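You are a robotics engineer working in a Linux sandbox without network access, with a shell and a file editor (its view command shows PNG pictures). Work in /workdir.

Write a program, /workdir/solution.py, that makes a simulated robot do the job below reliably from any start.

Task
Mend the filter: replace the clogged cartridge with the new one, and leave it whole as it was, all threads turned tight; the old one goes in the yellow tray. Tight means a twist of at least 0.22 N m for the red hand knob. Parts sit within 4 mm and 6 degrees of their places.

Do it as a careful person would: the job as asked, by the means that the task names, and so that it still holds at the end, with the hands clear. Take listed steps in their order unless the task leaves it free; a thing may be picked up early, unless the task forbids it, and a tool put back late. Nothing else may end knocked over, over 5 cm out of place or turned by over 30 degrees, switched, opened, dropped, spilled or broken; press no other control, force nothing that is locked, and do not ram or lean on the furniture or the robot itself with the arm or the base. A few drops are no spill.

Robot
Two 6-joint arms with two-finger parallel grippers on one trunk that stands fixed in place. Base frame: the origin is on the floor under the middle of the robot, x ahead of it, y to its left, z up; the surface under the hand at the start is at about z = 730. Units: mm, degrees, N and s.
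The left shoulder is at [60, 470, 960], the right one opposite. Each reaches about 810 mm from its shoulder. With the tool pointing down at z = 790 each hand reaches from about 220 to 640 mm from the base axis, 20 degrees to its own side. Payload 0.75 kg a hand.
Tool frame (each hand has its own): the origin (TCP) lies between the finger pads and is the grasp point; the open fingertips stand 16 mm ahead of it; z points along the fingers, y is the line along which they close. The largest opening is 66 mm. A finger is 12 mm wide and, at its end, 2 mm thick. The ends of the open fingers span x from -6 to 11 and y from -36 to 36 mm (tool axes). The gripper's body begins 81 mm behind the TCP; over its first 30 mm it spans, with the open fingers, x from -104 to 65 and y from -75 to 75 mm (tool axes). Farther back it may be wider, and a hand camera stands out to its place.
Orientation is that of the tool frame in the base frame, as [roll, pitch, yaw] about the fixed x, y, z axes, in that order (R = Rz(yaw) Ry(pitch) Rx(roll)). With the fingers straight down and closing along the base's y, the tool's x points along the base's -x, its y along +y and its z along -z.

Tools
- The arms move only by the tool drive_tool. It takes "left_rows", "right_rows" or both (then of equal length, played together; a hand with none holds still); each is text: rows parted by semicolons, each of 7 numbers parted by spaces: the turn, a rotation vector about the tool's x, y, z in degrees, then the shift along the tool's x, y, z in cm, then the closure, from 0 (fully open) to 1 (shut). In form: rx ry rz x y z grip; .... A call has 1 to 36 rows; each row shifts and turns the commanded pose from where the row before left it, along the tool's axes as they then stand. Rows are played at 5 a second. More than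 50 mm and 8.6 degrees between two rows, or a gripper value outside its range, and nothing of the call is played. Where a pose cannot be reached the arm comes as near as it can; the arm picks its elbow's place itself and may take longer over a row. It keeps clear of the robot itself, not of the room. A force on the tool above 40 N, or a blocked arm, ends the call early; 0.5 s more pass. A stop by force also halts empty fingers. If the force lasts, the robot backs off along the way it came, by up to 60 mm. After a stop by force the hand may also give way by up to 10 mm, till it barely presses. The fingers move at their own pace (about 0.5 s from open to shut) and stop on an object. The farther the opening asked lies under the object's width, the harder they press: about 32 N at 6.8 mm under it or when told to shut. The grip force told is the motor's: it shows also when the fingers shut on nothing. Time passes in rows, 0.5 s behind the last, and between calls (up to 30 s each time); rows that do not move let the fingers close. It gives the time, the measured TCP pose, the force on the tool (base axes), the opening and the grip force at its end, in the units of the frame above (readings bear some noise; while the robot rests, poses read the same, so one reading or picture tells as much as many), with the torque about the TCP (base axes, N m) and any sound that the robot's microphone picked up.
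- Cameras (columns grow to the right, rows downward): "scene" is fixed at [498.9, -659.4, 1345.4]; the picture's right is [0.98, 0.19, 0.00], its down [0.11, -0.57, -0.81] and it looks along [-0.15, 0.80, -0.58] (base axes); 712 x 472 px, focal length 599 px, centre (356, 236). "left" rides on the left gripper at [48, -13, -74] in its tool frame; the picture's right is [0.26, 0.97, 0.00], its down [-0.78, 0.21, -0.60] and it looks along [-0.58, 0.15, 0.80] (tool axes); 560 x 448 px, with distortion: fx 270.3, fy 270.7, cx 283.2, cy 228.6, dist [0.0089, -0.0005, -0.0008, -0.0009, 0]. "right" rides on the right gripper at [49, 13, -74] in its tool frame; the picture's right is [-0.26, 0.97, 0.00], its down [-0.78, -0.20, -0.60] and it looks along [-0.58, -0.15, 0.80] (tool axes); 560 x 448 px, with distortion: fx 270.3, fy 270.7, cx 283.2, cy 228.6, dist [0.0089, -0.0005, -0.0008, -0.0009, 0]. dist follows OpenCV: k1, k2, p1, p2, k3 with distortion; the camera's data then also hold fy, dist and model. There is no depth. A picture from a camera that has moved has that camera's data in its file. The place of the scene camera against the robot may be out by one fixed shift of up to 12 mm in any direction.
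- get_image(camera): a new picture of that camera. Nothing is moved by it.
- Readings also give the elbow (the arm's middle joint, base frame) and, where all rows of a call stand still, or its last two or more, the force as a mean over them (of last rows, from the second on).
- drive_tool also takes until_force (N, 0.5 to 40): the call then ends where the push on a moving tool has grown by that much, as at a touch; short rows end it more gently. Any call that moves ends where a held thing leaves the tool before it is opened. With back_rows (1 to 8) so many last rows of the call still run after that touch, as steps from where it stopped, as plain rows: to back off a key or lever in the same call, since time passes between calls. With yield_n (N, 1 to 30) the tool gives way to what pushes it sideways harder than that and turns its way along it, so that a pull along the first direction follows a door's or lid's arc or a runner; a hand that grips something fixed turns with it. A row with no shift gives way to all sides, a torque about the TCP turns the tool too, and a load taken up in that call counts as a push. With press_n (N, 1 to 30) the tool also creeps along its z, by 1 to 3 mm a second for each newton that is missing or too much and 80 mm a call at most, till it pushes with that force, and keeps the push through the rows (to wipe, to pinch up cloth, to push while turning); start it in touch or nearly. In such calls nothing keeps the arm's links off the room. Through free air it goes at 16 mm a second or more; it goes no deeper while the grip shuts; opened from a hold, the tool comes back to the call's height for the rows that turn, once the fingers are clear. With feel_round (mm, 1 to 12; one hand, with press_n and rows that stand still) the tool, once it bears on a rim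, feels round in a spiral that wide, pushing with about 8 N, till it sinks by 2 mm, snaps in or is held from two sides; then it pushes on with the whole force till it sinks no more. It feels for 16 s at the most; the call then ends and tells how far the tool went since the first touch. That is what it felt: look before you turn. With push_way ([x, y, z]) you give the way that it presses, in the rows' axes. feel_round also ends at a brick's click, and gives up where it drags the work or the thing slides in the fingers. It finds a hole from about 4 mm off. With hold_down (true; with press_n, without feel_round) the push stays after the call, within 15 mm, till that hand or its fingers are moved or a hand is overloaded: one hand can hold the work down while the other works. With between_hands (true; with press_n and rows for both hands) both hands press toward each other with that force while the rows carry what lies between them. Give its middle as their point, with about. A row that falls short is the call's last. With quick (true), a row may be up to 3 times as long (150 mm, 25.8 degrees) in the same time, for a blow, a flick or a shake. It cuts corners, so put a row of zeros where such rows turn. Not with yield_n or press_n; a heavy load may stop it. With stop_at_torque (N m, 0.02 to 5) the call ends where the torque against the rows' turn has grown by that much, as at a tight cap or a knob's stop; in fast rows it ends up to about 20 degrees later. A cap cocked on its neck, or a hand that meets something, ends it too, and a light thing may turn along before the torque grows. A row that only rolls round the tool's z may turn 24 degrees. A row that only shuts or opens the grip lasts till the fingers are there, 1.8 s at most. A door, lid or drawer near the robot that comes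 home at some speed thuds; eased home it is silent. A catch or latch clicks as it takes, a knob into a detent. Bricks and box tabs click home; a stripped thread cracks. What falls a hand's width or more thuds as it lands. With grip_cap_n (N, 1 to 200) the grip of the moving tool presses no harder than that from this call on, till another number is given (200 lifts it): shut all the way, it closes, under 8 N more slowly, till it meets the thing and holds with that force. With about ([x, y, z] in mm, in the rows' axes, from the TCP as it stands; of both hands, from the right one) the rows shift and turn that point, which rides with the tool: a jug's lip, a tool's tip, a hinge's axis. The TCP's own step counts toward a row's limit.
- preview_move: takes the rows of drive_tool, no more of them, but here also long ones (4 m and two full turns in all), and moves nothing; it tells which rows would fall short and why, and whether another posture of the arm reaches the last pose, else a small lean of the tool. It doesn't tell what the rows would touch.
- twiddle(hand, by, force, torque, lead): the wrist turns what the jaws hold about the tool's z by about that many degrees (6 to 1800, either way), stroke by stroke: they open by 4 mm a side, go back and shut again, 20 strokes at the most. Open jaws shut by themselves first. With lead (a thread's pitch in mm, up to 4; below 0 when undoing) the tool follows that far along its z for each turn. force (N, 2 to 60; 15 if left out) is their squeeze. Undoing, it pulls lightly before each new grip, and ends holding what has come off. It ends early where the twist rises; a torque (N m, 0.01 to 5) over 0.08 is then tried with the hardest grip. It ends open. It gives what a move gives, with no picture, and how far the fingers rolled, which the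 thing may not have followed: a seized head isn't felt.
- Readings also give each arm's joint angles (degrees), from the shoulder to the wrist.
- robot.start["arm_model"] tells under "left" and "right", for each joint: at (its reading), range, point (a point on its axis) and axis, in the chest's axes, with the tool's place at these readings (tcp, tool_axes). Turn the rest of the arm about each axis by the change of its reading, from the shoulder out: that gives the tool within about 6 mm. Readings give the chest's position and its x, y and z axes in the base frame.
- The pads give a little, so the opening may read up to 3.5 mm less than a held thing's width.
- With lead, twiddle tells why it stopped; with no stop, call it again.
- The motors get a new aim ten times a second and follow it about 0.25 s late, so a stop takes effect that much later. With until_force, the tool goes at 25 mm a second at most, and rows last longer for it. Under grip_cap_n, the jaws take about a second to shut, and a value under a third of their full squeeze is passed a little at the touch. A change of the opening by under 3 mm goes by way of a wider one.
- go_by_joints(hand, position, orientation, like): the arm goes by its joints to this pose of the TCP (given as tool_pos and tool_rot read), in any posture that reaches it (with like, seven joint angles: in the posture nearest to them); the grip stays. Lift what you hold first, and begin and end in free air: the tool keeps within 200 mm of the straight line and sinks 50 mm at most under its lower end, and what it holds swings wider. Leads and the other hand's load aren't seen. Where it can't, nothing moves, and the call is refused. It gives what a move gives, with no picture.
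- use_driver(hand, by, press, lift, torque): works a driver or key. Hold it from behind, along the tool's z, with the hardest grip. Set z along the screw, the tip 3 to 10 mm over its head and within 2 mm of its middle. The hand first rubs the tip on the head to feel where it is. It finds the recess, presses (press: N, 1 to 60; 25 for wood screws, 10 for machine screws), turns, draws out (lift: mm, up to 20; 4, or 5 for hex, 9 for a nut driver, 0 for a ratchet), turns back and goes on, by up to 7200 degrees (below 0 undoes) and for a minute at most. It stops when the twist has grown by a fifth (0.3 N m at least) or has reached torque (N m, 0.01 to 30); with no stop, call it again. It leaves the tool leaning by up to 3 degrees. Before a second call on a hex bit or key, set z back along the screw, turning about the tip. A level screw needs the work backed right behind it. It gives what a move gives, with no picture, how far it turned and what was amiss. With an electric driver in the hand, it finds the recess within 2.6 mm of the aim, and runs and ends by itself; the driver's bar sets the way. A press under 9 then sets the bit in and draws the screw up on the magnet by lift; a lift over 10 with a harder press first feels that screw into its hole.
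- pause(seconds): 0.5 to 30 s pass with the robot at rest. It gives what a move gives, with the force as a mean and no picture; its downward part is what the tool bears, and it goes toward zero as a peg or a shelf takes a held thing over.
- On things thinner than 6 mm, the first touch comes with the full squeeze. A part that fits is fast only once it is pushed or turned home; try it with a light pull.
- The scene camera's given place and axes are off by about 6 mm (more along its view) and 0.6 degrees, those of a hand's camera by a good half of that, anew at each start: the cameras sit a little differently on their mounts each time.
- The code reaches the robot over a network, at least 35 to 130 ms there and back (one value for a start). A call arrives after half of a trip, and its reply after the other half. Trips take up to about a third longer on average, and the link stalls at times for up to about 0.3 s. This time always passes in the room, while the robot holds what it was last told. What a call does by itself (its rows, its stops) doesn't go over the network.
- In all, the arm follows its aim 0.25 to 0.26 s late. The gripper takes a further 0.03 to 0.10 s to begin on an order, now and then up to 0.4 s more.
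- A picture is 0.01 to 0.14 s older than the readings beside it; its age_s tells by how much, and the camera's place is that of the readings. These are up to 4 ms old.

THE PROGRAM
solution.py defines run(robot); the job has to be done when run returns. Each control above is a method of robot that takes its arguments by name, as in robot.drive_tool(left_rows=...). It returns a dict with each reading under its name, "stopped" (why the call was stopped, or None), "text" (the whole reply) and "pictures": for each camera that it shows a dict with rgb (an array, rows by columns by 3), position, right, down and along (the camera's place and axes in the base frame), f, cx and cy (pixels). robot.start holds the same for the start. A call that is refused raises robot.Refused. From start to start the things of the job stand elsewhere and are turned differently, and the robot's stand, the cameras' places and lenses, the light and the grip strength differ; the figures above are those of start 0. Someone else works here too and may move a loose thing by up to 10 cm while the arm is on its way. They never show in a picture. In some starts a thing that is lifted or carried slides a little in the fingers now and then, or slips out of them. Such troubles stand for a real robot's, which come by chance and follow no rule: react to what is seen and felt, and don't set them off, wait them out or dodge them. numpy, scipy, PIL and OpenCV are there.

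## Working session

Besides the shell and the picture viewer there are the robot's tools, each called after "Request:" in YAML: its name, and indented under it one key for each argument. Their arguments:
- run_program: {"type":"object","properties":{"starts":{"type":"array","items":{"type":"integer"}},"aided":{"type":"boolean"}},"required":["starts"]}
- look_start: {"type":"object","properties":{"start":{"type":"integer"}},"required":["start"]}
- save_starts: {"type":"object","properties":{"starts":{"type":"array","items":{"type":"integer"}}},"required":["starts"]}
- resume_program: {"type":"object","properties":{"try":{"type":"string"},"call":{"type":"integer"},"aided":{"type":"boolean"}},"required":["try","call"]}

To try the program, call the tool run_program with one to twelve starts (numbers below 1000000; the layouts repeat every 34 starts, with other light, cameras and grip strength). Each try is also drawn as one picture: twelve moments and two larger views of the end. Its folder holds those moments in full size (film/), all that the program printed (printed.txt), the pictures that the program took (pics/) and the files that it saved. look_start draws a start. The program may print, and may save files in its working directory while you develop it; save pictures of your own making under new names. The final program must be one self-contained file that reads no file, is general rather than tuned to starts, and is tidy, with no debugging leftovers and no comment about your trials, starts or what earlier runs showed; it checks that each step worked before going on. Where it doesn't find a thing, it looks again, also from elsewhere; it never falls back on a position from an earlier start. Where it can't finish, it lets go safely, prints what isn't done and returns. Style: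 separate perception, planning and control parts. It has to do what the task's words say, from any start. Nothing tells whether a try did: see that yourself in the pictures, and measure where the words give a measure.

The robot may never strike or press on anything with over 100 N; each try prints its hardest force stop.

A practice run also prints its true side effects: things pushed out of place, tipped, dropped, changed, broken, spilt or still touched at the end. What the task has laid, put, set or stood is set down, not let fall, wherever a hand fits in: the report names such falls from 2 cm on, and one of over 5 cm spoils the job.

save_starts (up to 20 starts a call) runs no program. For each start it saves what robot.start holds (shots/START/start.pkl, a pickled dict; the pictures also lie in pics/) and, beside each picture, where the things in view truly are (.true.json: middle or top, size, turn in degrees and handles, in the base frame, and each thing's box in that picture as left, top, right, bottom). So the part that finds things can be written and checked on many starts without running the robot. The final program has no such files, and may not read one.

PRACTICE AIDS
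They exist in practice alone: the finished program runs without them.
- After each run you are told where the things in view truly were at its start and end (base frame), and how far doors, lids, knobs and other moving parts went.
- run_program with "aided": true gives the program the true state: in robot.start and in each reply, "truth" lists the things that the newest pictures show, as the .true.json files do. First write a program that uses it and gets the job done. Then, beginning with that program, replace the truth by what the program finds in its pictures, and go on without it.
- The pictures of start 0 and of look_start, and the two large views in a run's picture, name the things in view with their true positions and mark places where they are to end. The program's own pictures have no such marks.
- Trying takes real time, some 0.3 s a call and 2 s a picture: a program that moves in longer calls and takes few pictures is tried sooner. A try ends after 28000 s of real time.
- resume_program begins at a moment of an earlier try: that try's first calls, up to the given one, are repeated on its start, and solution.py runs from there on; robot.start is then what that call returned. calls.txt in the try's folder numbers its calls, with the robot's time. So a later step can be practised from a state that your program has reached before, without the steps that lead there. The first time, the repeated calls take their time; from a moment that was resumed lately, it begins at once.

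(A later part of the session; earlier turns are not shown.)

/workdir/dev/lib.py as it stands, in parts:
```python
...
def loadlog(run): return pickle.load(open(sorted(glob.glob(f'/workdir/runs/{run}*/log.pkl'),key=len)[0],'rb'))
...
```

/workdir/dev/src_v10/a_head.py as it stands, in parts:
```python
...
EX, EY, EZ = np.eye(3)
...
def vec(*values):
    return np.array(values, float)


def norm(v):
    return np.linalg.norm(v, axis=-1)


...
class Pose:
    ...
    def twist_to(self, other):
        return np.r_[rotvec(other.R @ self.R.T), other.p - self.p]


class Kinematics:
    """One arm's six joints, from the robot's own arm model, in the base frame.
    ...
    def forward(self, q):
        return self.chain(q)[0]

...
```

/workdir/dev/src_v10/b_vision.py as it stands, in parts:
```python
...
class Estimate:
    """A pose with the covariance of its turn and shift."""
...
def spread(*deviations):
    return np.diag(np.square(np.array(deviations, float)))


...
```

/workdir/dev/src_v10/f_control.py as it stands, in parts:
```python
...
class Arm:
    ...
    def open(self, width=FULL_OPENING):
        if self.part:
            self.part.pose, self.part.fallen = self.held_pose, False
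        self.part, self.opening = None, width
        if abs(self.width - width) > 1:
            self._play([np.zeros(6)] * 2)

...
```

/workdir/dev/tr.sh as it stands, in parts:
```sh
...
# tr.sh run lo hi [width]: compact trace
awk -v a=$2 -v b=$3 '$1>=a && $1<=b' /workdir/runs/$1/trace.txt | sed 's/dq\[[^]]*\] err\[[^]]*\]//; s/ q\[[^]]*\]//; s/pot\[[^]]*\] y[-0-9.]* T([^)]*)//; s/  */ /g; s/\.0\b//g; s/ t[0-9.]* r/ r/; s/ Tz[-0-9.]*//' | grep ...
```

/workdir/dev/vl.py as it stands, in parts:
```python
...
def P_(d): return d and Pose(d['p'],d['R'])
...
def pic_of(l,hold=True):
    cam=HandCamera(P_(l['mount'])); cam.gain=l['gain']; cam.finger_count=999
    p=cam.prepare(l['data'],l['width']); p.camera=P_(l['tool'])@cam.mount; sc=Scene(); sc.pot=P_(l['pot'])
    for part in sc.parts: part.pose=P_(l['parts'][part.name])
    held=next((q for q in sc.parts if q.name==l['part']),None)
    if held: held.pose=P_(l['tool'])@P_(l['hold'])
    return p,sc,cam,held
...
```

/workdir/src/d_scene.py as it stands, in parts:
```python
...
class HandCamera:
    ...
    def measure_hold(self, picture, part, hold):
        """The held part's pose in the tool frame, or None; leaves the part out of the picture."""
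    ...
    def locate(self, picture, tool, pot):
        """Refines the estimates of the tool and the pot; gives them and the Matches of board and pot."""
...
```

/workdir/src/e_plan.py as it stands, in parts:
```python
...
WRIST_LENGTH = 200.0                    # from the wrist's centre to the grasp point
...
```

```bash
cd /workdir && awk '$1>=72 && $1<=155' runs/038_start357/trace.txt | grep -v "checkpoint\|== hover\|== fetch\|follow\|tray" | sed 's/dq\[[^]]*\] err\[[^]]*\]//; s/  */ /g; s/ t[0-9.]* r/ r/; s/ Tz[-0-9.]*//; s/q\[ *[-0-9.]* *\([-0-9.]*\) *\([-0-9.]*\) [^]]*\]/q\1,\2/' | cut -c1-125
```

```text
72 r r7 p[ -92.1 -222.4 795.4] q21.5,116.4 F[ 2.1 3. -0.8] w65.9 tilt[ 1.8 -2.5] 
73 look r 1 b134/136 pl0/0 pot[-0.6 -0. ] y-0.0 
73 == take_off hood
73 == pick right hood 
74 r r23 p[ -2.7 0.4 899.4] q46.3,49.3 F[-2.3 -4.5 -1.1] w65.9 tilt[10.1 5.3] 
75 look r 1 b102/102 pl2/10 pot[-0.6 -0. ] y-0.0 
76 r r4 p[ 4.4 0.7 897.2] q46.9,48.7 F[-0.3 1.6 0.2] w65.9 tilt[10.2 5.6] 
77 r r8 p[ 5.3 0.8 871.1] q47.7,52.3 F[5.1 5.3 0.7] w65.9 tilt[10.5 5.9] 
78 look r 1 b69/70 pl1/12 pot[-0.6 -0. ] y-0.0 
79 r r3 p[ 4.7 0.1 869.7] q47.7,52.7 F[7.1 8.6 3.8] w39.1 tilt[10.4 5.8] 
79 == lift_off right
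80 r r12 p[ 4.1 -0.4 968.2] q47.4,34.2 F[ -8.6 -12.2 -4.6] w39.1 held[ 5. -0.6 894.6][0.1 0.6] 
80 == stand_aside right 
80 == put right [ 0. -150. 742.]
81 r r17 p[ -0.3 -150.8 848.4] q26.2,96. F[-0.6 -0.8 -1.2] w39.1 held[ 0.8 -150. 774.8][-0.1 -0.3] 
82 look r 1 b49/60 pl39/52 pot[1. 0.5] y1.7 hold[ 1. -0. 0.2] lean11.3,-0.4 mid[ -2.2 -148.6 806.8] 
82 == set_down right [ 0. -150. 742.]
83 r r8 p[ -1.8 -151. 810.1] q30.1,96.4 F[-2.7 -1.5 4.1] w39.1 held[ -1.3 -151.1 736.4][0.3 0.4] 
84 r r2 p[ -0.7 -150. 810. ] q30.1,96.5 F[0.8 1.3 1.9] w65.9 tilt[10.4 4.2] 
85 r r7 p[ -1.9 -151. 841.2] q26.7,95.2 F[-3. -3.1 -1.4] w65.9 tilt[10.1 3.9] 
86 look r 1 b61/71 pl34/46 pot[1.7 0.3] y1.2 
86 == discard_old
86 == take_off old cartridge 
86 == pick right old cartridge 
87 r r19 p[ 0.3 -0.3 877.7] q46.4,52.4 F[-4. -5.4 -2.9] w65.9 tilt[10.3 5.6] 
88 look r 1 b84/84 pl2/6 pot[1.7 0.3] y1.2 
89 r r10 p[ 6.8 1.3 829.1] q50.3,55.7 F[4.2 3.7 0.4] w65.9 tilt[10.5 5.8] 
90 look r 0 b27/32 pl0/0 pot[1.7 0.3] y1.2 
91 r r4 p[ 4.6 1. 829.2] q50.2,55.6 F[-3.5 -5.4 -1.8] w65.9 tilt[10. 5.5] 
92 r r4 p[ 6.1 2. 831.1] q50.2,55.3 F[ 1.4 3.4 -0.2] w65.9 tilt[10.4 5.8] 
93 r r3 p[ 5.6 2. 831.5] q50.2,55.3 F[ 1.6 2.9 -0.1] w52.6 tilt[10.3 5.8] 
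93 == lift_off right
94 r r14 p[ 6. 2.7 967.9] q47.2,34.6 F[ -7.9 -10.6 -4.3] w52.6 held[ 6.2 2.8 898.1][-0.3 -0.2] 
94 == stand_aside right 
94 == put right [-90. 0. 742.]
95 r r16 p[-89.6 -0.8 861.5] q39.5,69.4 F[0.6 2.3 0. ] w52.6 held[-89.4 -0.4 791.8][-0.3 -0.3] 
96 look r 1 b19/20 pl37/38 pot[4.2 0.6] y1.7 hold[-0.7 -0.3 -0.1] lean12.6,0.4 mid[-91.4 -1.8 833.8] 
96 == set_down right [-90. 0. 742.]
97 r r11 p[-88.6 -0.4 810.2] q44.6,70.3 F[-2.7 -6.2 8.8] w52.6 held[-89.1 -0.1 740.7][-0.1 0. ] 
98 r r2 p[-89.1 -1.3 805. ] q45.1,70.5 F[-1.5 -4. 1.5] w65.9 tilt[12.4 -0.8] 
99 r r8 p[-89. 0.2 852.6] q41.2,68.1 F[-0.5 -2.7 -0.9] w65.9 tilt[12.7 -0.6] 
100 look r 1 b35/65 pl35/38 pot[4.5 1. ] y1.7 
100 == pick left old cartridge 
101 r r20 p[-116.6 -418.1 1037.4] q-22.6,116.6 F[-0.5 0.4 1. ] w65.9 tilt[1.4 1.3] 
102 l r34 p[-90.3 -0.6 854.1] q40.1,69.1 F[-1.3 3.7 -1. ] w65.9 tilt[12.5 0.3] 
103 look l 1 b42/75 pl35/40 pot[4.8 1.2] y1.6 
104 l r9 p[-89.4 -1.4 813.5] q43.6,71.4 F[-2.4 6.3 -0.4] w65.9 tilt[12.2 -0.3] 
105 look l 0 b18/54 pl36/36 pot[4.8 1.2] y1.6 
106 l r4 p[-88. -0.1 813.7] q43.6,71.4 F[ 0.7 -0.8 -0.2] w65.9 tilt[12.5 0. ] 
107 l r3 p[-87.9 -0.1 813.8] q43.6,71.3 F[ 0.3 -1.8 2.1] w52.6 tilt[12.5 0. ] 
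107 == lift_off left
108 l r8 p[-89. 1.5 833.4] q42.1,70.2 F[ 3.4 -8.6 -1.8] w52.6 held[-90.1 3.2 760.6][ 0.3 -1.3] 
109 l r4 p[-88.1 -0.1 850.3] q40.7,69.4 F[ 2.7 -5.1 -0.5] w52.6 held[-88.8 0.7 777.4][-0.1 -0.6] 
110 l r21 p[ -1.3 244.6 865.2] q16.9,107.5 F[-0.1 -0.7 -1.1] w52.6 held[ -2.1 243.5 792.3][0.1 0.7] 
111 look l 1 b102/115 pl23/25 pot[4.4 1.2] y1.0 hold[-0.4 -0.2 -0.1] lean12.4,-1.0 mid[ -2.9 242.8 833.6] 
111 == set_down left [ 0. 245. 746.]
112 l r10 p[ 1.3 242. 817.7] q22.9,108.8 F[-3.2 0.6 10.7] w52.6 held[ 0.9 241.3 745.1][-0.1 0.6] 
113 l r2 p[ 0.6 242.8 813.1] q23.5,108.8 F[-0.9 0.2 1.3] w65.9 tilt[11. 4.6] 
114 l r8 p[ 1.2 240.8 863.7] q17.8,106.1 F[ 0.8 0.3 -1.7] w65.9 tilt[10.9 4.3] 
115 look l 1 b127/133 pl22/24 pot[4.3 1.3] y0.7 
115 == fit new cartridge
115 == pick right new cartridge 
116 l r13 p[-117.8 420.4 1032.9] q-23.2,118.4 F[-2.2 0.9 -0.8] w65.9 tilt[ 0.7 -0.9] 
117 r r13 p[ 15.4 -289.4 851.4] q18.5,107.8 F[ 1.1 0.1 -1. ] w65.9 tilt[ 9.9 -5.6] 
118 look r 1 b150/163 pl0/0 pot[4.3 1.3] y0.7 
119 r r9 p[ 14.5 -287.8 811.8] q22.6,111. F[ 4.6 2.5 -0.8] w65.9 tilt[11. -4.9] 
120 look r 1 b114/128 pl0/0 pot[4.3 1.3] y0.7 
121 r r4 p[ 14.8 -289.9 811.9] q22.5,111.2 F[ 0.9 -0.1 -1.9] w65.9 tilt[11.2 -5.4] 
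122 r r3 p[ 14.8 -289.7 812. ] q22.5,111.1 F[0.3 0.3 0.4] w51.9 tilt[11.2 -5.4] 
122 == lift_off right
123 r r8 p[ 12.8 -290.9 841.7] q18.6,110.1 F[-3.9 -2.4 -1.6] w51.9 held[ 12.3 -291.6 771.4][0.6 0.5] 
123 == bring_over_stud right
124 r r21 p[ 5.6 0.9 962.2] q47.1,35.8 F[6. 9.8 2.2] w51.9 held[ 6.2 -0. 891.8][-0.2 0.9] 
125 look r 1 b95/96 pl20/22 pot[4.4 1.4] y1.2 hold[-0.1 0.2 -0. ] lean12.3,0.0 mid[ 5.7 -0.9 935.1] 
125 find_pot False [ 4.4 1.4 742. ] y1.2 
125 == thread_on right 
126 r r4 p[ 3.2 2.8 952.8] q46.4,39.1 F[-0.5 0.6 -2.2] w51.9 held[ 3.4 2.5 882.5][-0.1 0. ] 
127 look r 1 b88/89 pl15/19 pot[4.4 1.3] y1.2 hold[-0.1 0.2 -0. ] lean12.6,0.0 mid[ 3.2 2.5 925.1] 
128 r r4 p[ 3.3 1.8 958.2] q45.3,40.3 F[5.8 8.6 1.6] w51.9 held[ 3.8 2. 887.8][-0.3 -0.4] 
129 r r7 p[ 3.9 1.1 941.3] q46.8,40.5 F[-4.6 -7.4 -2. ] w51.9 held[ 3.3 -0.4 870.9][0.5 0.9] 
130 r r16 p[ 4.9 1.8 832.5] q49.7,56.2 F[-1.2 2.1 7.4] w51.9 held[ 5.2 1.7 762.1][-0.3 -0.1] 
131 r r2 p[ 5.4 1.8 832.2] q49.8,56.2 F[0.1 1.1 2.3] w65.9 tilt[11.1 6.4] 
132 r r8 p[ 6.5 0.5 879.2] q46.8,52.6 F[ 1.7 2.9 -0.1] w65.9 tilt[11.4 6.3] 
133 look r 1 b80/81 pl6/6 pot[4.4 1.3] y1.2 
133 == fit hood
133 == pick right hood 
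134 r r19 p[ -0.9 -150.4 849.5] q25.9,96.2 F[0.7 1.1 0.1] w65.9 tilt[11.4 4.7] 
135 look r 1 b70/74 pl45/49 pot[4.6 1.6] y1.8 
135 find hood False [ -1.3 -151.3 775.9] tilt0 y-9 
135 == search hood 
135 sightings hood [-150. -157. 804.]t31 [-171. -154. 791.]t31 
136 r r12 p[-141.7 -172.4 1039.6] q-9.8,107.3 F[ 0.3 -1.4 -0.8] w65.9 tilt[17.9 10.6] 
137 look r 1 b181/182 pl46/49 pot[4.6 1.7] y1.7 
137 sightings hood [ 10. -202. 781.]t0 [ 10. -202. 781.]t0 [ 8. -202. 787.]t1 
137 confirm hood False False 
138 r r10 p[ 13.1 -218.1 999.5] q8.7,92.3 F[ 0.5 0.7 -0.7] w65.9 tilt[18.7 -0.3] 
139 look r 1 b188/189 pl31/31 pot[4.4 1.5] y1.5 
139 sightings hood [ 10. -203. 780.]t0 [ 10. -203. 780.]t0 [ 10. -202. 784.]t3 
139 confirm hood True [ 10. -202.8 780.5] tilt1 
139 == pick right hood 
140 r r10 p[ 10.8 -200. 848.3] q26.6,94.8 F[ 2.8 1.8 -1.4] w65.9 tilt[ 9.2 -5.2] 
141 look r 1 b174/175 pl24/24 pot[4.9 1.5] y1.8 
142 r r8 p[ 11.5 -203.5 817.4] q29.4,97.3 F[ 3.5 2.7 -1.3] w65.9 tilt[10.2 -5.9] 
143 look r 1 b140/142 pl21/22 pot[5. 1.2] y1.7 
144 r r3 p[ 11.1 -203.1 817.3] q29.4,97.3 F[3.5 2.7 0.3] w38.2 tilt[10.2 -5.9] 
144 == lift_off right
145 r r8 p[ 9. -204. 843.] q26.5,96.5 F[ 0.8 0.9 -2.6] w38.2 held[ 8.3 -204. 767.4][0.2 0.1] 
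145 == bring_over_stud right
146 r r23 p[ 3.6 0.2 968. ] q48.3,32.3 F[ 0.3 0.3 -1.6] w38.2 held[ 2.8 -1.1 892.4][0.4 0.8] 
147 look r 1 b94/99 pl0/22 pot[5. 1.2] y1.7 hold[-0.8 0.2 -0.2] lean11.5,-0.4 mid[ 3. -1.1 931.5] 
147 find_pot False [ 5. 1.2 742. ] y1.7 
147 == thread_on right 
148 r r11 p[ 5.6 3.8 905.5] q47.1,46.7 F[4.5 7.8 0.4] w38.2 held[ 5.3 3.7 830. ][-0.3 -0.3] 
149 look r 1 b80/103 pl9/14 pot[5. 1.2] y1.7 hold[-0.8 0.2 -0.2] lean11.5,-0.6 mid[ 5.3 2.8 868.6] 
150 r r7 p[ 4.6 1.1 888.7] q48.6,47. F[-7.4 -9.9 -2.2] w38.2 held[ 3.2 -1.2 813.4][0.6 1.3] 
151 r r7 p[ 6. 2.2 872.1] q48.4,50.7 F[ 6.4 10.3 1.3] w38.2 held[ 5.1 1.6 796.7][0.1 0. ] 
152 r r2 p[ 6.2 2.2 870.1] q48.3,51.3 F[ 6.9 10.6 0.2] w65.9 tilt[9.5 6.4] 
153 r r7 p[ 6.2 0.5 902.9] q46.8,47.7 F[4.3 5.3 0.6] w65.9 tilt[9.5 6.3] 
154 look r 1 b103/104 pl14/14 pot[4.8 1.3] y1.5 
154 stud [ 4.8 1.3 742. ] play [-0.2 -0.5 -0. ]
154 == screw_on_knob
154 == pick right knob 
155 r r19 p[ -85.3 -218.4 803.2] q20.4,115.9 F[ 1.1 -0.4 -2.2] w65.9 tilt[0.7 0.7] 
```

```bash
cd /workdir && cat > dev/tq.sh <<'E'
#!/bin/bash
awk -v a=$2 -v b=$3 '$1>=a && $1<=b' /workdir/runs/$1/trace.txt | grep -v "checkpoint\|== hover\|== fetch\|tray\|== regrip" | sed 's/dq\[[^]]*\] err\[[^]]*\]//; s/  */ /g; s/ t[0-9.]* r/ r/; s/ Tz[-0-9.]*//; s/q\[ *[-0-9.]* *\([-0-9.]*\) *\([-0-9.]*\) [^]]*\]/q\1,\2/' | cut -c1-${4:-125}
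E
chmod +x dev/tq.sh; dev/tq.sh 038_start357 50 72
```

```text
50 look r 1 b141/148 pl10/20 pot[-0.6 -0. ] y-0.0 
50 follow knob True [ 4.3 0.7 891.4] tilt0 
51 r r4 p[ 6.2 0.7 897.2] q56.6,29.6 F[-4.6 -7.8 -2.5] w51.9 tilt[2.3 3.1] 
52 r r4 p[ 2.8 -0.3 890.9] q56.6,30.7 F[ 1.1 0.8 -1.8] w51.9 tilt[1.2 2.7] 
53 r r4 p[ 4.6 2.2 898. ] q56.4,29.8 F[ 7.4 10.4 0.9] w51.9 tilt[2.4 3.3] 
54 r r4 p[ 3.8 -0.8 895.9] q56.4,30.2 F[-2. -3.1 -2.9] w51.9 tilt[2.1 2.4] 
55 r r4 p[ 3.8 -0.3 898.4] q54.8,32.9 F[ 6.8 11.7 0.4] w51.9 tilt[2.5 3.3] 
56 r r3 p[ 3.9 -0.7 898.3] q54.9,32.7 F[0.6 0.4 0.1] w36.9 tilt[2.5 3.1] 
57 r r15 p[ 3.9 -0.6 901. ] q55.3,31.3 F[ -8.7 -12.8 -11.2] w36.9 held[ 4.8 0.6 882.2][ 0.6 -0.9] 
57 == comes_free right
58 r r6 p[ 4.1 -0.5 901.1] q55.3,31.4 F[11.4 15.9 -4. ] w36.9 held[ 5.1 0.7 882.3][ 0.5 -0.9] 
59 r r1 p[ 3.9 -0.7 900.9] q54.6,32.7 F[-0.5 -0.2 -6.1] w36.9 held[ 5. 0.5 882.1][ 0.2 -1.1] 
60 r r2 p[ 4. -1.1 901.1] q54.7,32.5 F[ 2.4 4.8 -0.8] w51.9 tilt[2.6 3.2] 
61 r r16 p[ 4.9 -0.6 911.9] q54.4,31.1 F[-7.3 -8.7 -1.3] w51.9 tilt[3. 3.6] 
62 look r 1 b158/163 pl10/20 pot[-0.6 -0. ] y-0.0 
62 follow knob True [ 4.6 0.6 892.4] tilt0 
63 r r4 p[ 5.5 0.3 900.1] q55.9,30.4 F[ 7.9 10.9 1.2] w51.9 tilt[2.6 3. ] 
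64 r r3 p[ 4.4 0.5 900. ] q55.8,30.6 F[ 0.7 0. -0.2] w36.9 tilt[2.5 2.9] 
65 r r16 p[ 3.6 0.9 904.4] q55.5,30.3 F[-2.8 -4.8 -2.4] w37.0 held[ 3.6 1.3 884.8][ 0.2 -1. ] 
65 == comes_free right
66 r r6 p[ 5. 2. 922.7] q53.3,31.1 F[ 9.9 14.2 1.4] w37.0 held[ 5.4 3. 903.2][-1. -2.6] 
66 == lift_off right
67 r r3 p[ 5.1 1.9 922.9] q53.3,31.1 F[ 9.1 13.1 1.3] w37.0 held[ 5.5 2.9 903.4][-1. -2.6] 
67 == stand_aside right 
67 == put right [ -90. -220. 742.]
68 r r27 p[ -85.9 -217.7 803.9] q20.4,116.3 F[ 4.6 3.8 -0.9] w37.0 held[ -85.6 -217.4 784.3][-0.8 -1.2] 
69 look r 1 b100/104 pl0/2 pot[-0.6 -0. ] y-0.0 hold[-0.4 -0.1 -0. ] lean3.1,0.0 mid[ -87.6 -217.3 795.8] 
69 == set_down right [ -90. -220. 742.]
70 r r10 p[ -90.9 -221.7 761.3] q26.8,116.4 F[-4.6 -4.5 14.5] w37.0 held[ -91.1 -221.3 742. ][-0. 0.3] 
71 r r2 p[ -91.4 -221.7 757.3] q27.4,116.4 F[-2.7 -3. 5.7] w65.7 tilt[ 1.8 -2.7] 
72 r r7 p[ -92.1 -222.4 795.4] q21.5,116.4 F[ 2.1 3. -0.8] w65.9 tilt[ 1.8 -2.5] 
```

```bash
cd /workdir && dev/tq.sh 038_start357 3 49 110
```

```text
3 look r 1 b151/166 pl35/35 pot[-0.2 -0.1] y0.2 
3 sightings new cartridge [ 17. -290. 784.]t0 [ 17. -289. 784.]t0 [ 17. -289. 784.]t0 
3 confirm new cartridge True [ 16.6 -289.5 783.7] tilt0 
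3 == stand_up_new
3 == take_off knob
3 == pick right knob 
4 r r17 p[ 2.4 -2.6 928.9] q55.2,25.4 F[ -8.4 -11.4 -2.7] w65.9 tilt[2.9 3.1] 
5 look r 1 b76/76 pl16/18 pot[-0.3 -0. ] y0.1 
5 follow knob True [ -1.1 0.3 884.1] tilt0 
6 r r9 p[ -2.3 -1.1 881. ] q54.6,36.3 F[-6.7 -8.2 -2.6] w65.9 tilt[1.8 2.4] 
7 look r 1 b58/58 pl22/23 pot[-0.6 -0. ] y-0.0 
7 follow knob True [ -1.4 0. 885.1] tilt0 
8 r r4 p[ -0. 0.7 889.8] q54.6,34.9 F[-2.4 -4.6 -1.3] w65.9 tilt[2.3 3.1] 
9 r r4 p[ -1.3 -0.4 887.4] q54.2,36. F[5.7 7.7 0.8] w65.9 tilt[2.3 2.8] 
10 r r4 p[ -2.2 -0.4 891.6] q53.8,36.1 F[8.3 9.7 1.1] w65.9 tilt[2.3 3. ] 
11 r r3 p[ -2.4 -0.7 890.9] q53.8,36.1 F[1.3 0. 0.9] w36.9 tilt[2.3 2.8] 
11 == unscrew right
12 r r9 p[ -0.8 -0.4 892.3] q53.5,36.5 F[ 1.2 1.7 -2.7] w36.7 held[ -0.1 0.6 874.4][-5.2 -5.5] 
13 r r2 p[ 0. -0.8 892. ] q53.6,36.4 F[4.2 6.3 0.8] w51.7 tilt[2.7 3.2] 
14 r r16 p[ -1.1 -1.2 894.8] q53.5,35.9 F[-3.2 -4.5 -1.4] w51.7 tilt[2.5 3. ] 
15 look r 1 b132/140 pl9/11 pot[-0.6 -0. ] y-0.0 
15 follow knob True [ 0.1 -0.7 886. ] tilt0 
16 r r4 p[ 0.7 0.4 903.5] q53.3,34.8 F[ -8.5 -11. -1.2] w51.7 tilt[2.8 3.5] 
17 r r4 p[ 0.5 -1.5 889.5] q54.3,35.4 F[2.9 3.8 0.1] w51.7 tilt[2. 2.7] 
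18 r r4 p[ -0.7 -0.4 889.1] q54.,36.2 F[5.8 6.5 0.6] w51.7 tilt[2.3 2.8] 
19 r r4 p[ 0.3 -0.8 889.9] q54.,35.9 F[-0.5 -1.2 0.2] w51.7 tilt[2.2 2.9] 
20 r r4 p[ 0.4 -1.4 895.3] q53.8,35.3 F[0.3 0.1 0. ] w51.7 tilt[2.3 2.9] 
21 r r3 p[ 0.3 -0.7 895.2] q53.9,35.2 F[ 7.2 10. 5. ] w36.9 tilt[2.3 3. ] 
22 r r16 p[ 0.7 -1.4 894.2] q53.4,36.4 F[ 9. 12.2 5.9] w36.9 held[ 0.4 -1. 873. ][ 0.6 -1.2] 
23 r r2 p[ 0.8 -1.9 893.8] q53.5,36.2 F[-1.2 -1.9 -1.4] w51.9 tilt[2.3 3.1] 
24 r r16 p[ -0.1 -2.7 893.9] q53.4,36.3 F[-1.7 -2.2 -0.8] w51.9 tilt[2.2 2.8] 
25 look r 1 b129/137 pl6/10 pot[-0.6 -0. ] y-0.0 
25 follow knob True [ 0.4 -0.7 887. ] tilt0 
26 r r4 p[ 1.6 -0.1 896.6] q53.3,36.1 F[-3.2 -4.5 -1.2] w51.9 tilt[2.6 3.5] 
27 r r3 p[ 0.9 0.8 897. ] q53.4,35.8 F[-10.3 -13.5 -1.1] w36.5 tilt[2.5 3.7] 
28 r r16 p[ 4.4 4.7 898.1] q53.5,35.4 F[ 5. 6.7 -0.3] w35.1 held[ 3. 4.6 876.1][ 0.2 -2.4] 
29 r r2 p[ 2.9 1.9 897.7] q53.6,35.2 F[-1.5 -3.6 -1.7] w52.1 tilt[2.7 4.1] 
30 r r16 p[ 1.7 1.2 894.9] q53.6,35.7 F[1.6 1.3 0. ] w52.1 tilt[2.5 3.7] 
31 look r 1 b135/139 pl7/15 pot[-0.6 -0. ] y-0.0 
31 follow knob True [ 4.3 1.1 888. ] tilt0 
32 r r4 p[ 2.9 0.6 894.6] q55.6,31.9 F[-4.7 -6.3 -1.8] w52.1 tilt[2.1 2.9] 
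33 r r3 p[ 3.8 0. 894.8] q55.4,32.3 F[3.1 2.3 0.1] w36.9 tilt[2.2 3. ] 
34 r r16 p[ 3.9 0.2 895.2] q55.4,32.3 F[ 9.5 10.4 6.4] w36.9 held[ 4.6 1.2 876.5][ 0.7 -1. ] 
35 r r2 p[ 2.9 -0.1 892.4] q55.4,32.8 F[-5.2 -6.8 -2.4] w51.9 tilt[1.9 2.9] 
36 r r16 p[ 3.8 1.1 901.1] q55.1,31.7 F[-7.5 -9.8 -2.6] w51.9 tilt[2.4 3.4] 
37 look r 1 b139/144 pl9/17 pot[-0.6 -0. ] y-0.0 
37 follow knob True [ 4.4 0.7 889.2] tilt0 
38 r r4 p[ 4.4 0.3 899.1] q55.6,31.1 F[-6.3 -8. -2.5] w51.9 tilt[2.4 3.1] 
39 r r3 p[ 4.4 0.5 899.4] q55.5,31.2 F[0.9 1.7 0.6] w37.0 tilt[2.5 3.1] 
40 r r16 p[ 4.9 0.6 898.2] q55.6,31.4 F[2.3 2.5 2.8] w36.9 held[ 4.8 1. 876. ][ 0.6 -1. ] 
41 r r2 p[ 5.1 0.7 898.4] q55.7,31.1 F[-0.6 -1.3 -0.6] w51.9 tilt[2.4 3.2] 
42 r r16 p[ 4.3 0.8 899.8] q55.6,30.9 F[ 1.3 1.7 -0.1] w51.9 tilt[2.2 3.3] 
43 look r 1 b134/139 pl7/16 pot[-0.6 -0. ] y-0.0 
43 follow knob True [ 4.6 0.7 890.3] tilt0 
44 r r3 p[ 4.6 0.7 899.4] q55.6,31.1 F[7.5 9.9 6. ] w36.9 tilt[2.4 3.3] 
45 r r16 p[ 4.9 0.1 899.5] q55.6,31.1 F[-1.2 -2.9 0.2] w36.9 held[ 4.6 0.5 878.3][ 0.9 -1. ] 
45 == comes_free right
46 r r6 p[ 4.5 -0.3 900. ] q54.6,32.9 F[10.6 14.1 -6.8] w36.9 held[ 4.4 0.1 878.8][ 0.4 -1.1] 
47 r r1 p[ 4.7 -0. 899.6] q54.1,34.1 F[3.5 5.3 2.9] w36.9 held[ 4.6 0.5 878.5][ 0.2 -1.5] 
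48 r r2 p[ 5.2 -0.5 899.8] q54.1,34. F[2.3 3.3 0.4] w51.9 tilt[2.7 3.9] 
49 r r16 p[ 6.3 0.6 905. ] q54.1,33.1 F[5.3 7. 2.5] w51.9 tilt[3.1 4.3] 
```

```bash
cd /workdir && python3 - <<'E'
import glob,re,numpy as np,collections
res=[]; both=[]; fol=0; npk=0
for f in sorted(glob.glob('runs/0[123]*/trace.txt')):
    r=f.split('/')[1]
    if not (r[:3] in('018','021','027','028','029','038')): continue
    L=open(f).read().split('\n'); prev=None; pend=None; st=0
    for i,line in enumerate(L):
        m=re.match(r'(\d+) ([lr]) t[\d.]+ r(\d+) p\[(.*?)\] q\[(.*?)\] F\[(.*?)\] Tz(\S+) w(\S+)( held\[(.*?)\])?',line)
        if '== comes_free' in line: pend=prev
        if m:
            z=float(m[4].split()[2]); h=float(m[10].split()[2])-873 if m[10] else np.nan
            if pend: res.append((z-pend[0],pend[1],h,r,m[1],float(m[6].split()[2]))); pend=None
            prev=(z,h)
        if '== pick' in line: st=1; n=0
        elif st and '  look' in line:
            n+=1
            if n==2 and 'follow' in L[i+1]:
                npk+=1; st=0
                if 'False' in L[i+1]: both.append((r,line.split()[0],line.split()[3],line.split()[4],line.split()[5],L[i+1].split()[2]))
        elif st and '== ' in line: st=0
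a=np.array([x[0] for x in res]); print(len(a),np.histogram(a,[-9,-1,0,1,2,3,4,5,6,8,10,12,15,20,40]))
for x in sorted(res):
    if 2.5<x[0]<10 or (x[0]<=2.5 and x[1]>9): print('rise %.1f before %.1f after %.1f'%x[:3],*x[3:])
print(npk,both)
E
python3 - <<'E'
exec(open('/workdir/dev/lib.py').read())
st=loadlog('038_start363')[0][0][2]; K=Kinematics(st,'left')
for el in (2,12,17,20,22,25,28,30,32,35,40,45,50):
    q=vec(45,55,el,0,90,0); print(el, round(float(norm(K.forward(q)(-WRIST_LENGTH*EZ)-K.shoulder)),1),end='; ')
E
```

```text
185 (array([  0,  10, 122,   5,   0,   0,   2,   0,   4,   7,  10,  17,   7,
         1]), array([-9, -1,  0,  1,  2,  3,  4,  5,  6,  8, 10, 12, 15, 20, 40]))
rise 0.0 before 17.0 after 17.0 038_start363 22 -12.2
rise 0.1 before 9.2 after 9.3 038_start357 58 -4.0
rise 4.3 before 9.7 after 13.9 027_start136 58 -3.9
rise 4.4 before 7.8 after 12.2 027_start136 50 -1.4
rise 6.1 before 7.4 after 13.6 021_start38 103 -0.2
rise 6.9 before 9.2 after 16.0 029_start246 95 0.3
rise 7.6 before 12.0 after 19.5 027_start114 61 -1.4
rise 7.7 before 8.8 after 16.4 029_start238 50 0.0
rise 8.0 before 9.3 after 17.3 021_start35 76 -1.8
rise 8.6 before 7.6 after 16.2 028_start136 51 -1.4
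rise 8.6 before 7.8 after 16.4 029_start245 87 -0.8
rise 8.8 before 13.4 after 22.2 038_start348 85 2.1
rise 9.6 before 7.2 after 16.8 029_start242 79 0.8
rise 9.7 before 8.2 after 17.9 038_start347 79 -3.3
rise 9.7 before 7.2 after 16.9 027_start105 53 -2.1
460 [('021_start41', '33', '1', 'b21/21', 'pl13/13', 'new'), ('021_start42', '24', '1', 'b21/21', 'pl11/11', 'new'), ('027_start136', '192', '1', 'b110/110.0', 'pl12/12.0', 'knob'), ('028_start137', '212', '0', 'b24/35.0', 'pl0/0', 'hood'), ('028_start144', '26', '0', 'b14/14.0', 'pl8/10.0', 'new'), ('028_start163', '263', '0', 'b3/14.0', 'pl0/0', 'hood'), ('028_start163', '270', '0', 'b2/11.0', 'pl0/0', 'hood'), ('028_start163', '278', '0', 'b1/3.0', 'pl0/0', 'hood'), ('038_start363', '8', '0', 'b0/66', 'pl0/19', 'knob')]
2 603.8; 12 605.8; 17 605.1; 20 604.1; 22 603.2; 25 601.5; 28 599.4; 30 597.7; 32 595.9; 35 592.9; 40 586.9; 45 579.8; 50 571.6; 
```

```bash
cd /workdir && cp -r src dev/src_v11 && cat > /tmp/a.py <<'E'
__name__='x'
exec(open('/workdir/dev/vl.py').read())
from multiprocessing import Pool
def job(r):
    out=[]
    log,LL=loadlog(r)
    for l in LL:
        if l['located'] and r!='039_start363': continue
        p,sc,cam,held=pic_of(l); tool=P_(l['tool'])
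        if held: cam.measure_hold(p,held,P_(l['hold']))
        pot=Estimate(sc.pot,spread(0.01,0.01,1.5,0.8,0.8,0.01))
        (t0,_),(b0,p0)=cam.locate(p,Estimate(tool,spread(.3,.3,.3,1,1,1)),pot)
        (t,_),(b,pl)=cam.locate(p,Estimate(tool,spread(3,3,3,10,10,10)),pot)
        tw=tool.twist_to(t.pose)
        if b0.tried+p0.tried>=40: out.append(f"{r}:{l['n']} {l['part']} b{b0.count}/{b0.tried} p{p0.count}/{p0.tried} -> b{b.count}/{b.tried} p{pl.count}/{pl.tried} d {norm(tw[:3]):.1f}deg {norm(tw[3:]):.1f}mm")
    return out
runs=[f.split('/')[-2] for pat in ('018','021','027','028','029','038','039') for f in sorted(glob.glob(f'/workdir/runs/{pat}*/log.pkl'))]
with Pool(6) as P:
    for o in P.map(job,runs):
        for x in o: print(x)
E
nproc; OMP_NUM_THREADS=1 timeout 550 python3 /tmp/a.py > /tmp/o.txt; wc -l /tmp/o.txt; sed 's/_start/_/; s/ cartridge//' /tmp/o.txt | head -130
```

```text
2
0 /tmp/o.txtTraceback (most recent call last):
  File "/tmp/a.py", line 19, in <module>
    for o in P.map(job,runs):
             ~~~~~^^^^^^^^^^
    return self._map_async(func, iterable, mapstar, chunksize).get()
           ~~~~~~~~~~~~~~~~~~~~~~~~~~~~~~~~~~~~~~~~~~~~~~~~~~~~~~~^^
    raise self._value
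    put(task)
    ~~~^^^^^^
    self._send_bytes(_ForkingPickler.dumps(obj))
                     ~~~~~~~~~~~~~~~~~~~~~^^^^^
    cls(buf, protocol).dump(obj)
    ~~~~~~~~~~~~~~~~~~~~~~~^^^^^
_pickle.PicklingError: Can't pickle <function job at 0x7f61a5f93920>: import of module 'x' failed
```

```bash
cd /workdir && sed -i 's/^with Pool(6) as P:/if 1:/; s/P.map(job,runs)/map(job,runs)/' /tmp/a.py && OMP_NUM_THREADS=1 timeout 570 python3 /tmp/a.py > /tmp/o.txt; wc -l /tmp/o.txt; sed 's/_start/_/; s/ cartridge//' /tmp/o.txt | head -130
```

```text
54 /tmp/o.txt
021_38:154 None b15/54 p36/36 -> b17/54 p36/36 d 1.0deg 1.8mm
021_43:84 None b29/62 p0/0 -> b27/59 p0/0 d 0.3deg 4.2mm
021_43:87 None b2/49 p0/0 -> b3/45 p0/0 d 4.6deg 5.7mm
021_43:91 knob b33/82 p39/39 -> b45/84 p39/39 d 0.8deg 5.4mm
021_43:216 None b19/62 p34/34 -> b19/62 p34/34 d 0.2deg 0.1mm
021_61:15 None b33/51 p0/0 -> b24/60 p0/0 d 4.1deg 0.2mm
027_105:89 None b24/59 p0/0 -> b24/59 p0/0 d 0.0deg 0.2mm
027_105:158 new b4/12 p37/37 -> b4/12 p37/37 d 0.2deg 1.2mm
027_106:120 None b15/53 p29/36 -> b17/55 p34/35 d 1.4deg 3.4mm
027_106:235 None b52/211 p4/70 -> b43/211 p2/70 d 4.5deg 1.4mm
027_106:240 None b94/211 p7/70 -> b95/209 p6/70 d 0.6deg 4.6mm
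027_106:246 None b95/216 p4/70 -> b96/216 p0/70 d 0.6deg 4.4mm
027_106:261 None b93/212 p8/70 -> b95/212 p5/70 d 0.6deg 5.2mm
027_106:263 None b28/169 p0/0 -> b33/188 p0/0 d 6.0deg 1.4mm
027_106:265 None b43/138 p0/0 -> b41/138 p0/0 d 0.7deg 2.8mm
027_106:267 None b37/131 p0/0 -> b39/142 p0/0 d 3.4deg 1.5mm
027_106:269 None b34/129 p0/0 -> b35/137 p0/0 d 2.5deg 3.1mm
027_106:271 None b21/76 p0/0 -> b27/97 p0/0 d 6.6deg 0.2mm
027_114:98 None b16/53 p35/35 -> b16/53 p35/35 d 0.5deg 0.6mm
028_137:148 None b24/64 p0/0 -> b23/62 p0/0 d 0.9deg 2.0mm
028_144:143 None b16/58 p32/32 -> b16/57 p31/32 d 0.3deg 0.3mm
028_152:204 knob b8/40 p0/32 -> b6/45 p6/31 d 3.1deg 9.5mm
028_153:134 None b11/55 p33/33 -> b10/54 p33/33 d 0.3deg 0.4mm
028_163:122 knob b25/57 p0/21 -> b23/58 p0/20 d 1.1deg 0.2mm
029_239:82 knob b34/81 p0/10 -> b24/79 p0/11 d 1.9deg 1.8mm
029_242:117 None b16/53 p36/36 -> b16/54 p36/36 d 0.6deg 1.0mm
029_246:122 None b21/55 p0/0 -> b21/54 p0/0 d 0.2deg 1.2mm
029_247:103 None b20/61 p34/34 -> b20/61 p34/34 d 0.1deg 0.6mm
029_265:137 None b22/65 p0/15 -> b22/65 p0/15 d 0.3deg 0.3mm
038_310:123 None b19/56 p34/36 -> b20/57 p36/36 d 0.8deg 2.1mm
038_342:83 None b25/47 p0/0 -> b26/48 p0/0 d 0.2deg 0.3mm
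038_351:107 None b15/54 p35/35 -> b16/54 p36/36 d 0.7deg 1.7mm
038_352:105 None b16/50 p35/35 -> b17/51 p35/35 d 0.6deg 0.6mm
038_352:121 None b15/51 p34/34 -> b15/51 p34/34 d 0.1deg 0.6mm
038_357:105 None b16/53 p36/36 -> b18/53 p36/36 d 0.5deg 1.3mm
038_363:8 None b0/66 p0/19 -> b48/62 p37/37 d 4.5deg 21.4mm
038_363:17 None b8/50 p0/9 -> b26/28 p6/18 d 4.5deg 5.1mm
038_363:48 None b25/63 p0/0 -> b28/72 p0/0 d 5.5deg 8.1mm
038_363:83 None b25/65 p0/0 -> b29/75 p0/0 d 7.1deg 7.3mm
038_363:118 None b27/67 p0/0 -> b30/75 p0/0 d 6.4deg 6.2mm
038_363:153 None b23/63 p0/0 -> b28/73 p0/0 d 5.5deg 7.7mm
039_363:6 None b4/77 p5/10 -> b77/77 p14/14 d 3.3deg 12.3mm
039_363:8 None b40/79 p19/29 -> b75/76 p35/37 d 0.2deg 14.2mm
039_363:10 None b39/74 p21/31 -> b73/73 p36/38 d 0.4deg 14.5mm
039_363:12 None b51/71 p23/27 -> b71/71 p28/29 d 1.0deg 9.6mm
039_363:14 None b47/69 p10/16 -> b67/67 p26/27 d 0.7deg 10.6mm
039_363:16 None b51/61 p6/9 -> b50/60 p15/15 d 0.2deg 7.3mm
039_363:18 None b0/67 p0/8 -> b57/63 p30/32 d 1.9deg 16.2mm
039_363:20 None b1/77 p0/9 -> b66/133 p0/36 d 13.3deg 19.5mm
039_363:22 None b72/72 p7/9 -> b70/70 p6/6 d 0.6deg 5.3mm
039_363:24 None b0/71 p0/14 -> b73/73 p6/6 d 2.6deg 13.0mm
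039_363:26 None b72/72 p8/8 -> b69/69 p8/8 d 0.2deg 3.0mm
039_363:28 None b23/62 p16/20 -> b46/60 p25/25 d 0.2deg 9.5mm
039_363:30 None b78/79 p14/19 -> b77/77 p22/22 d 0.5deg 9.2mm
```

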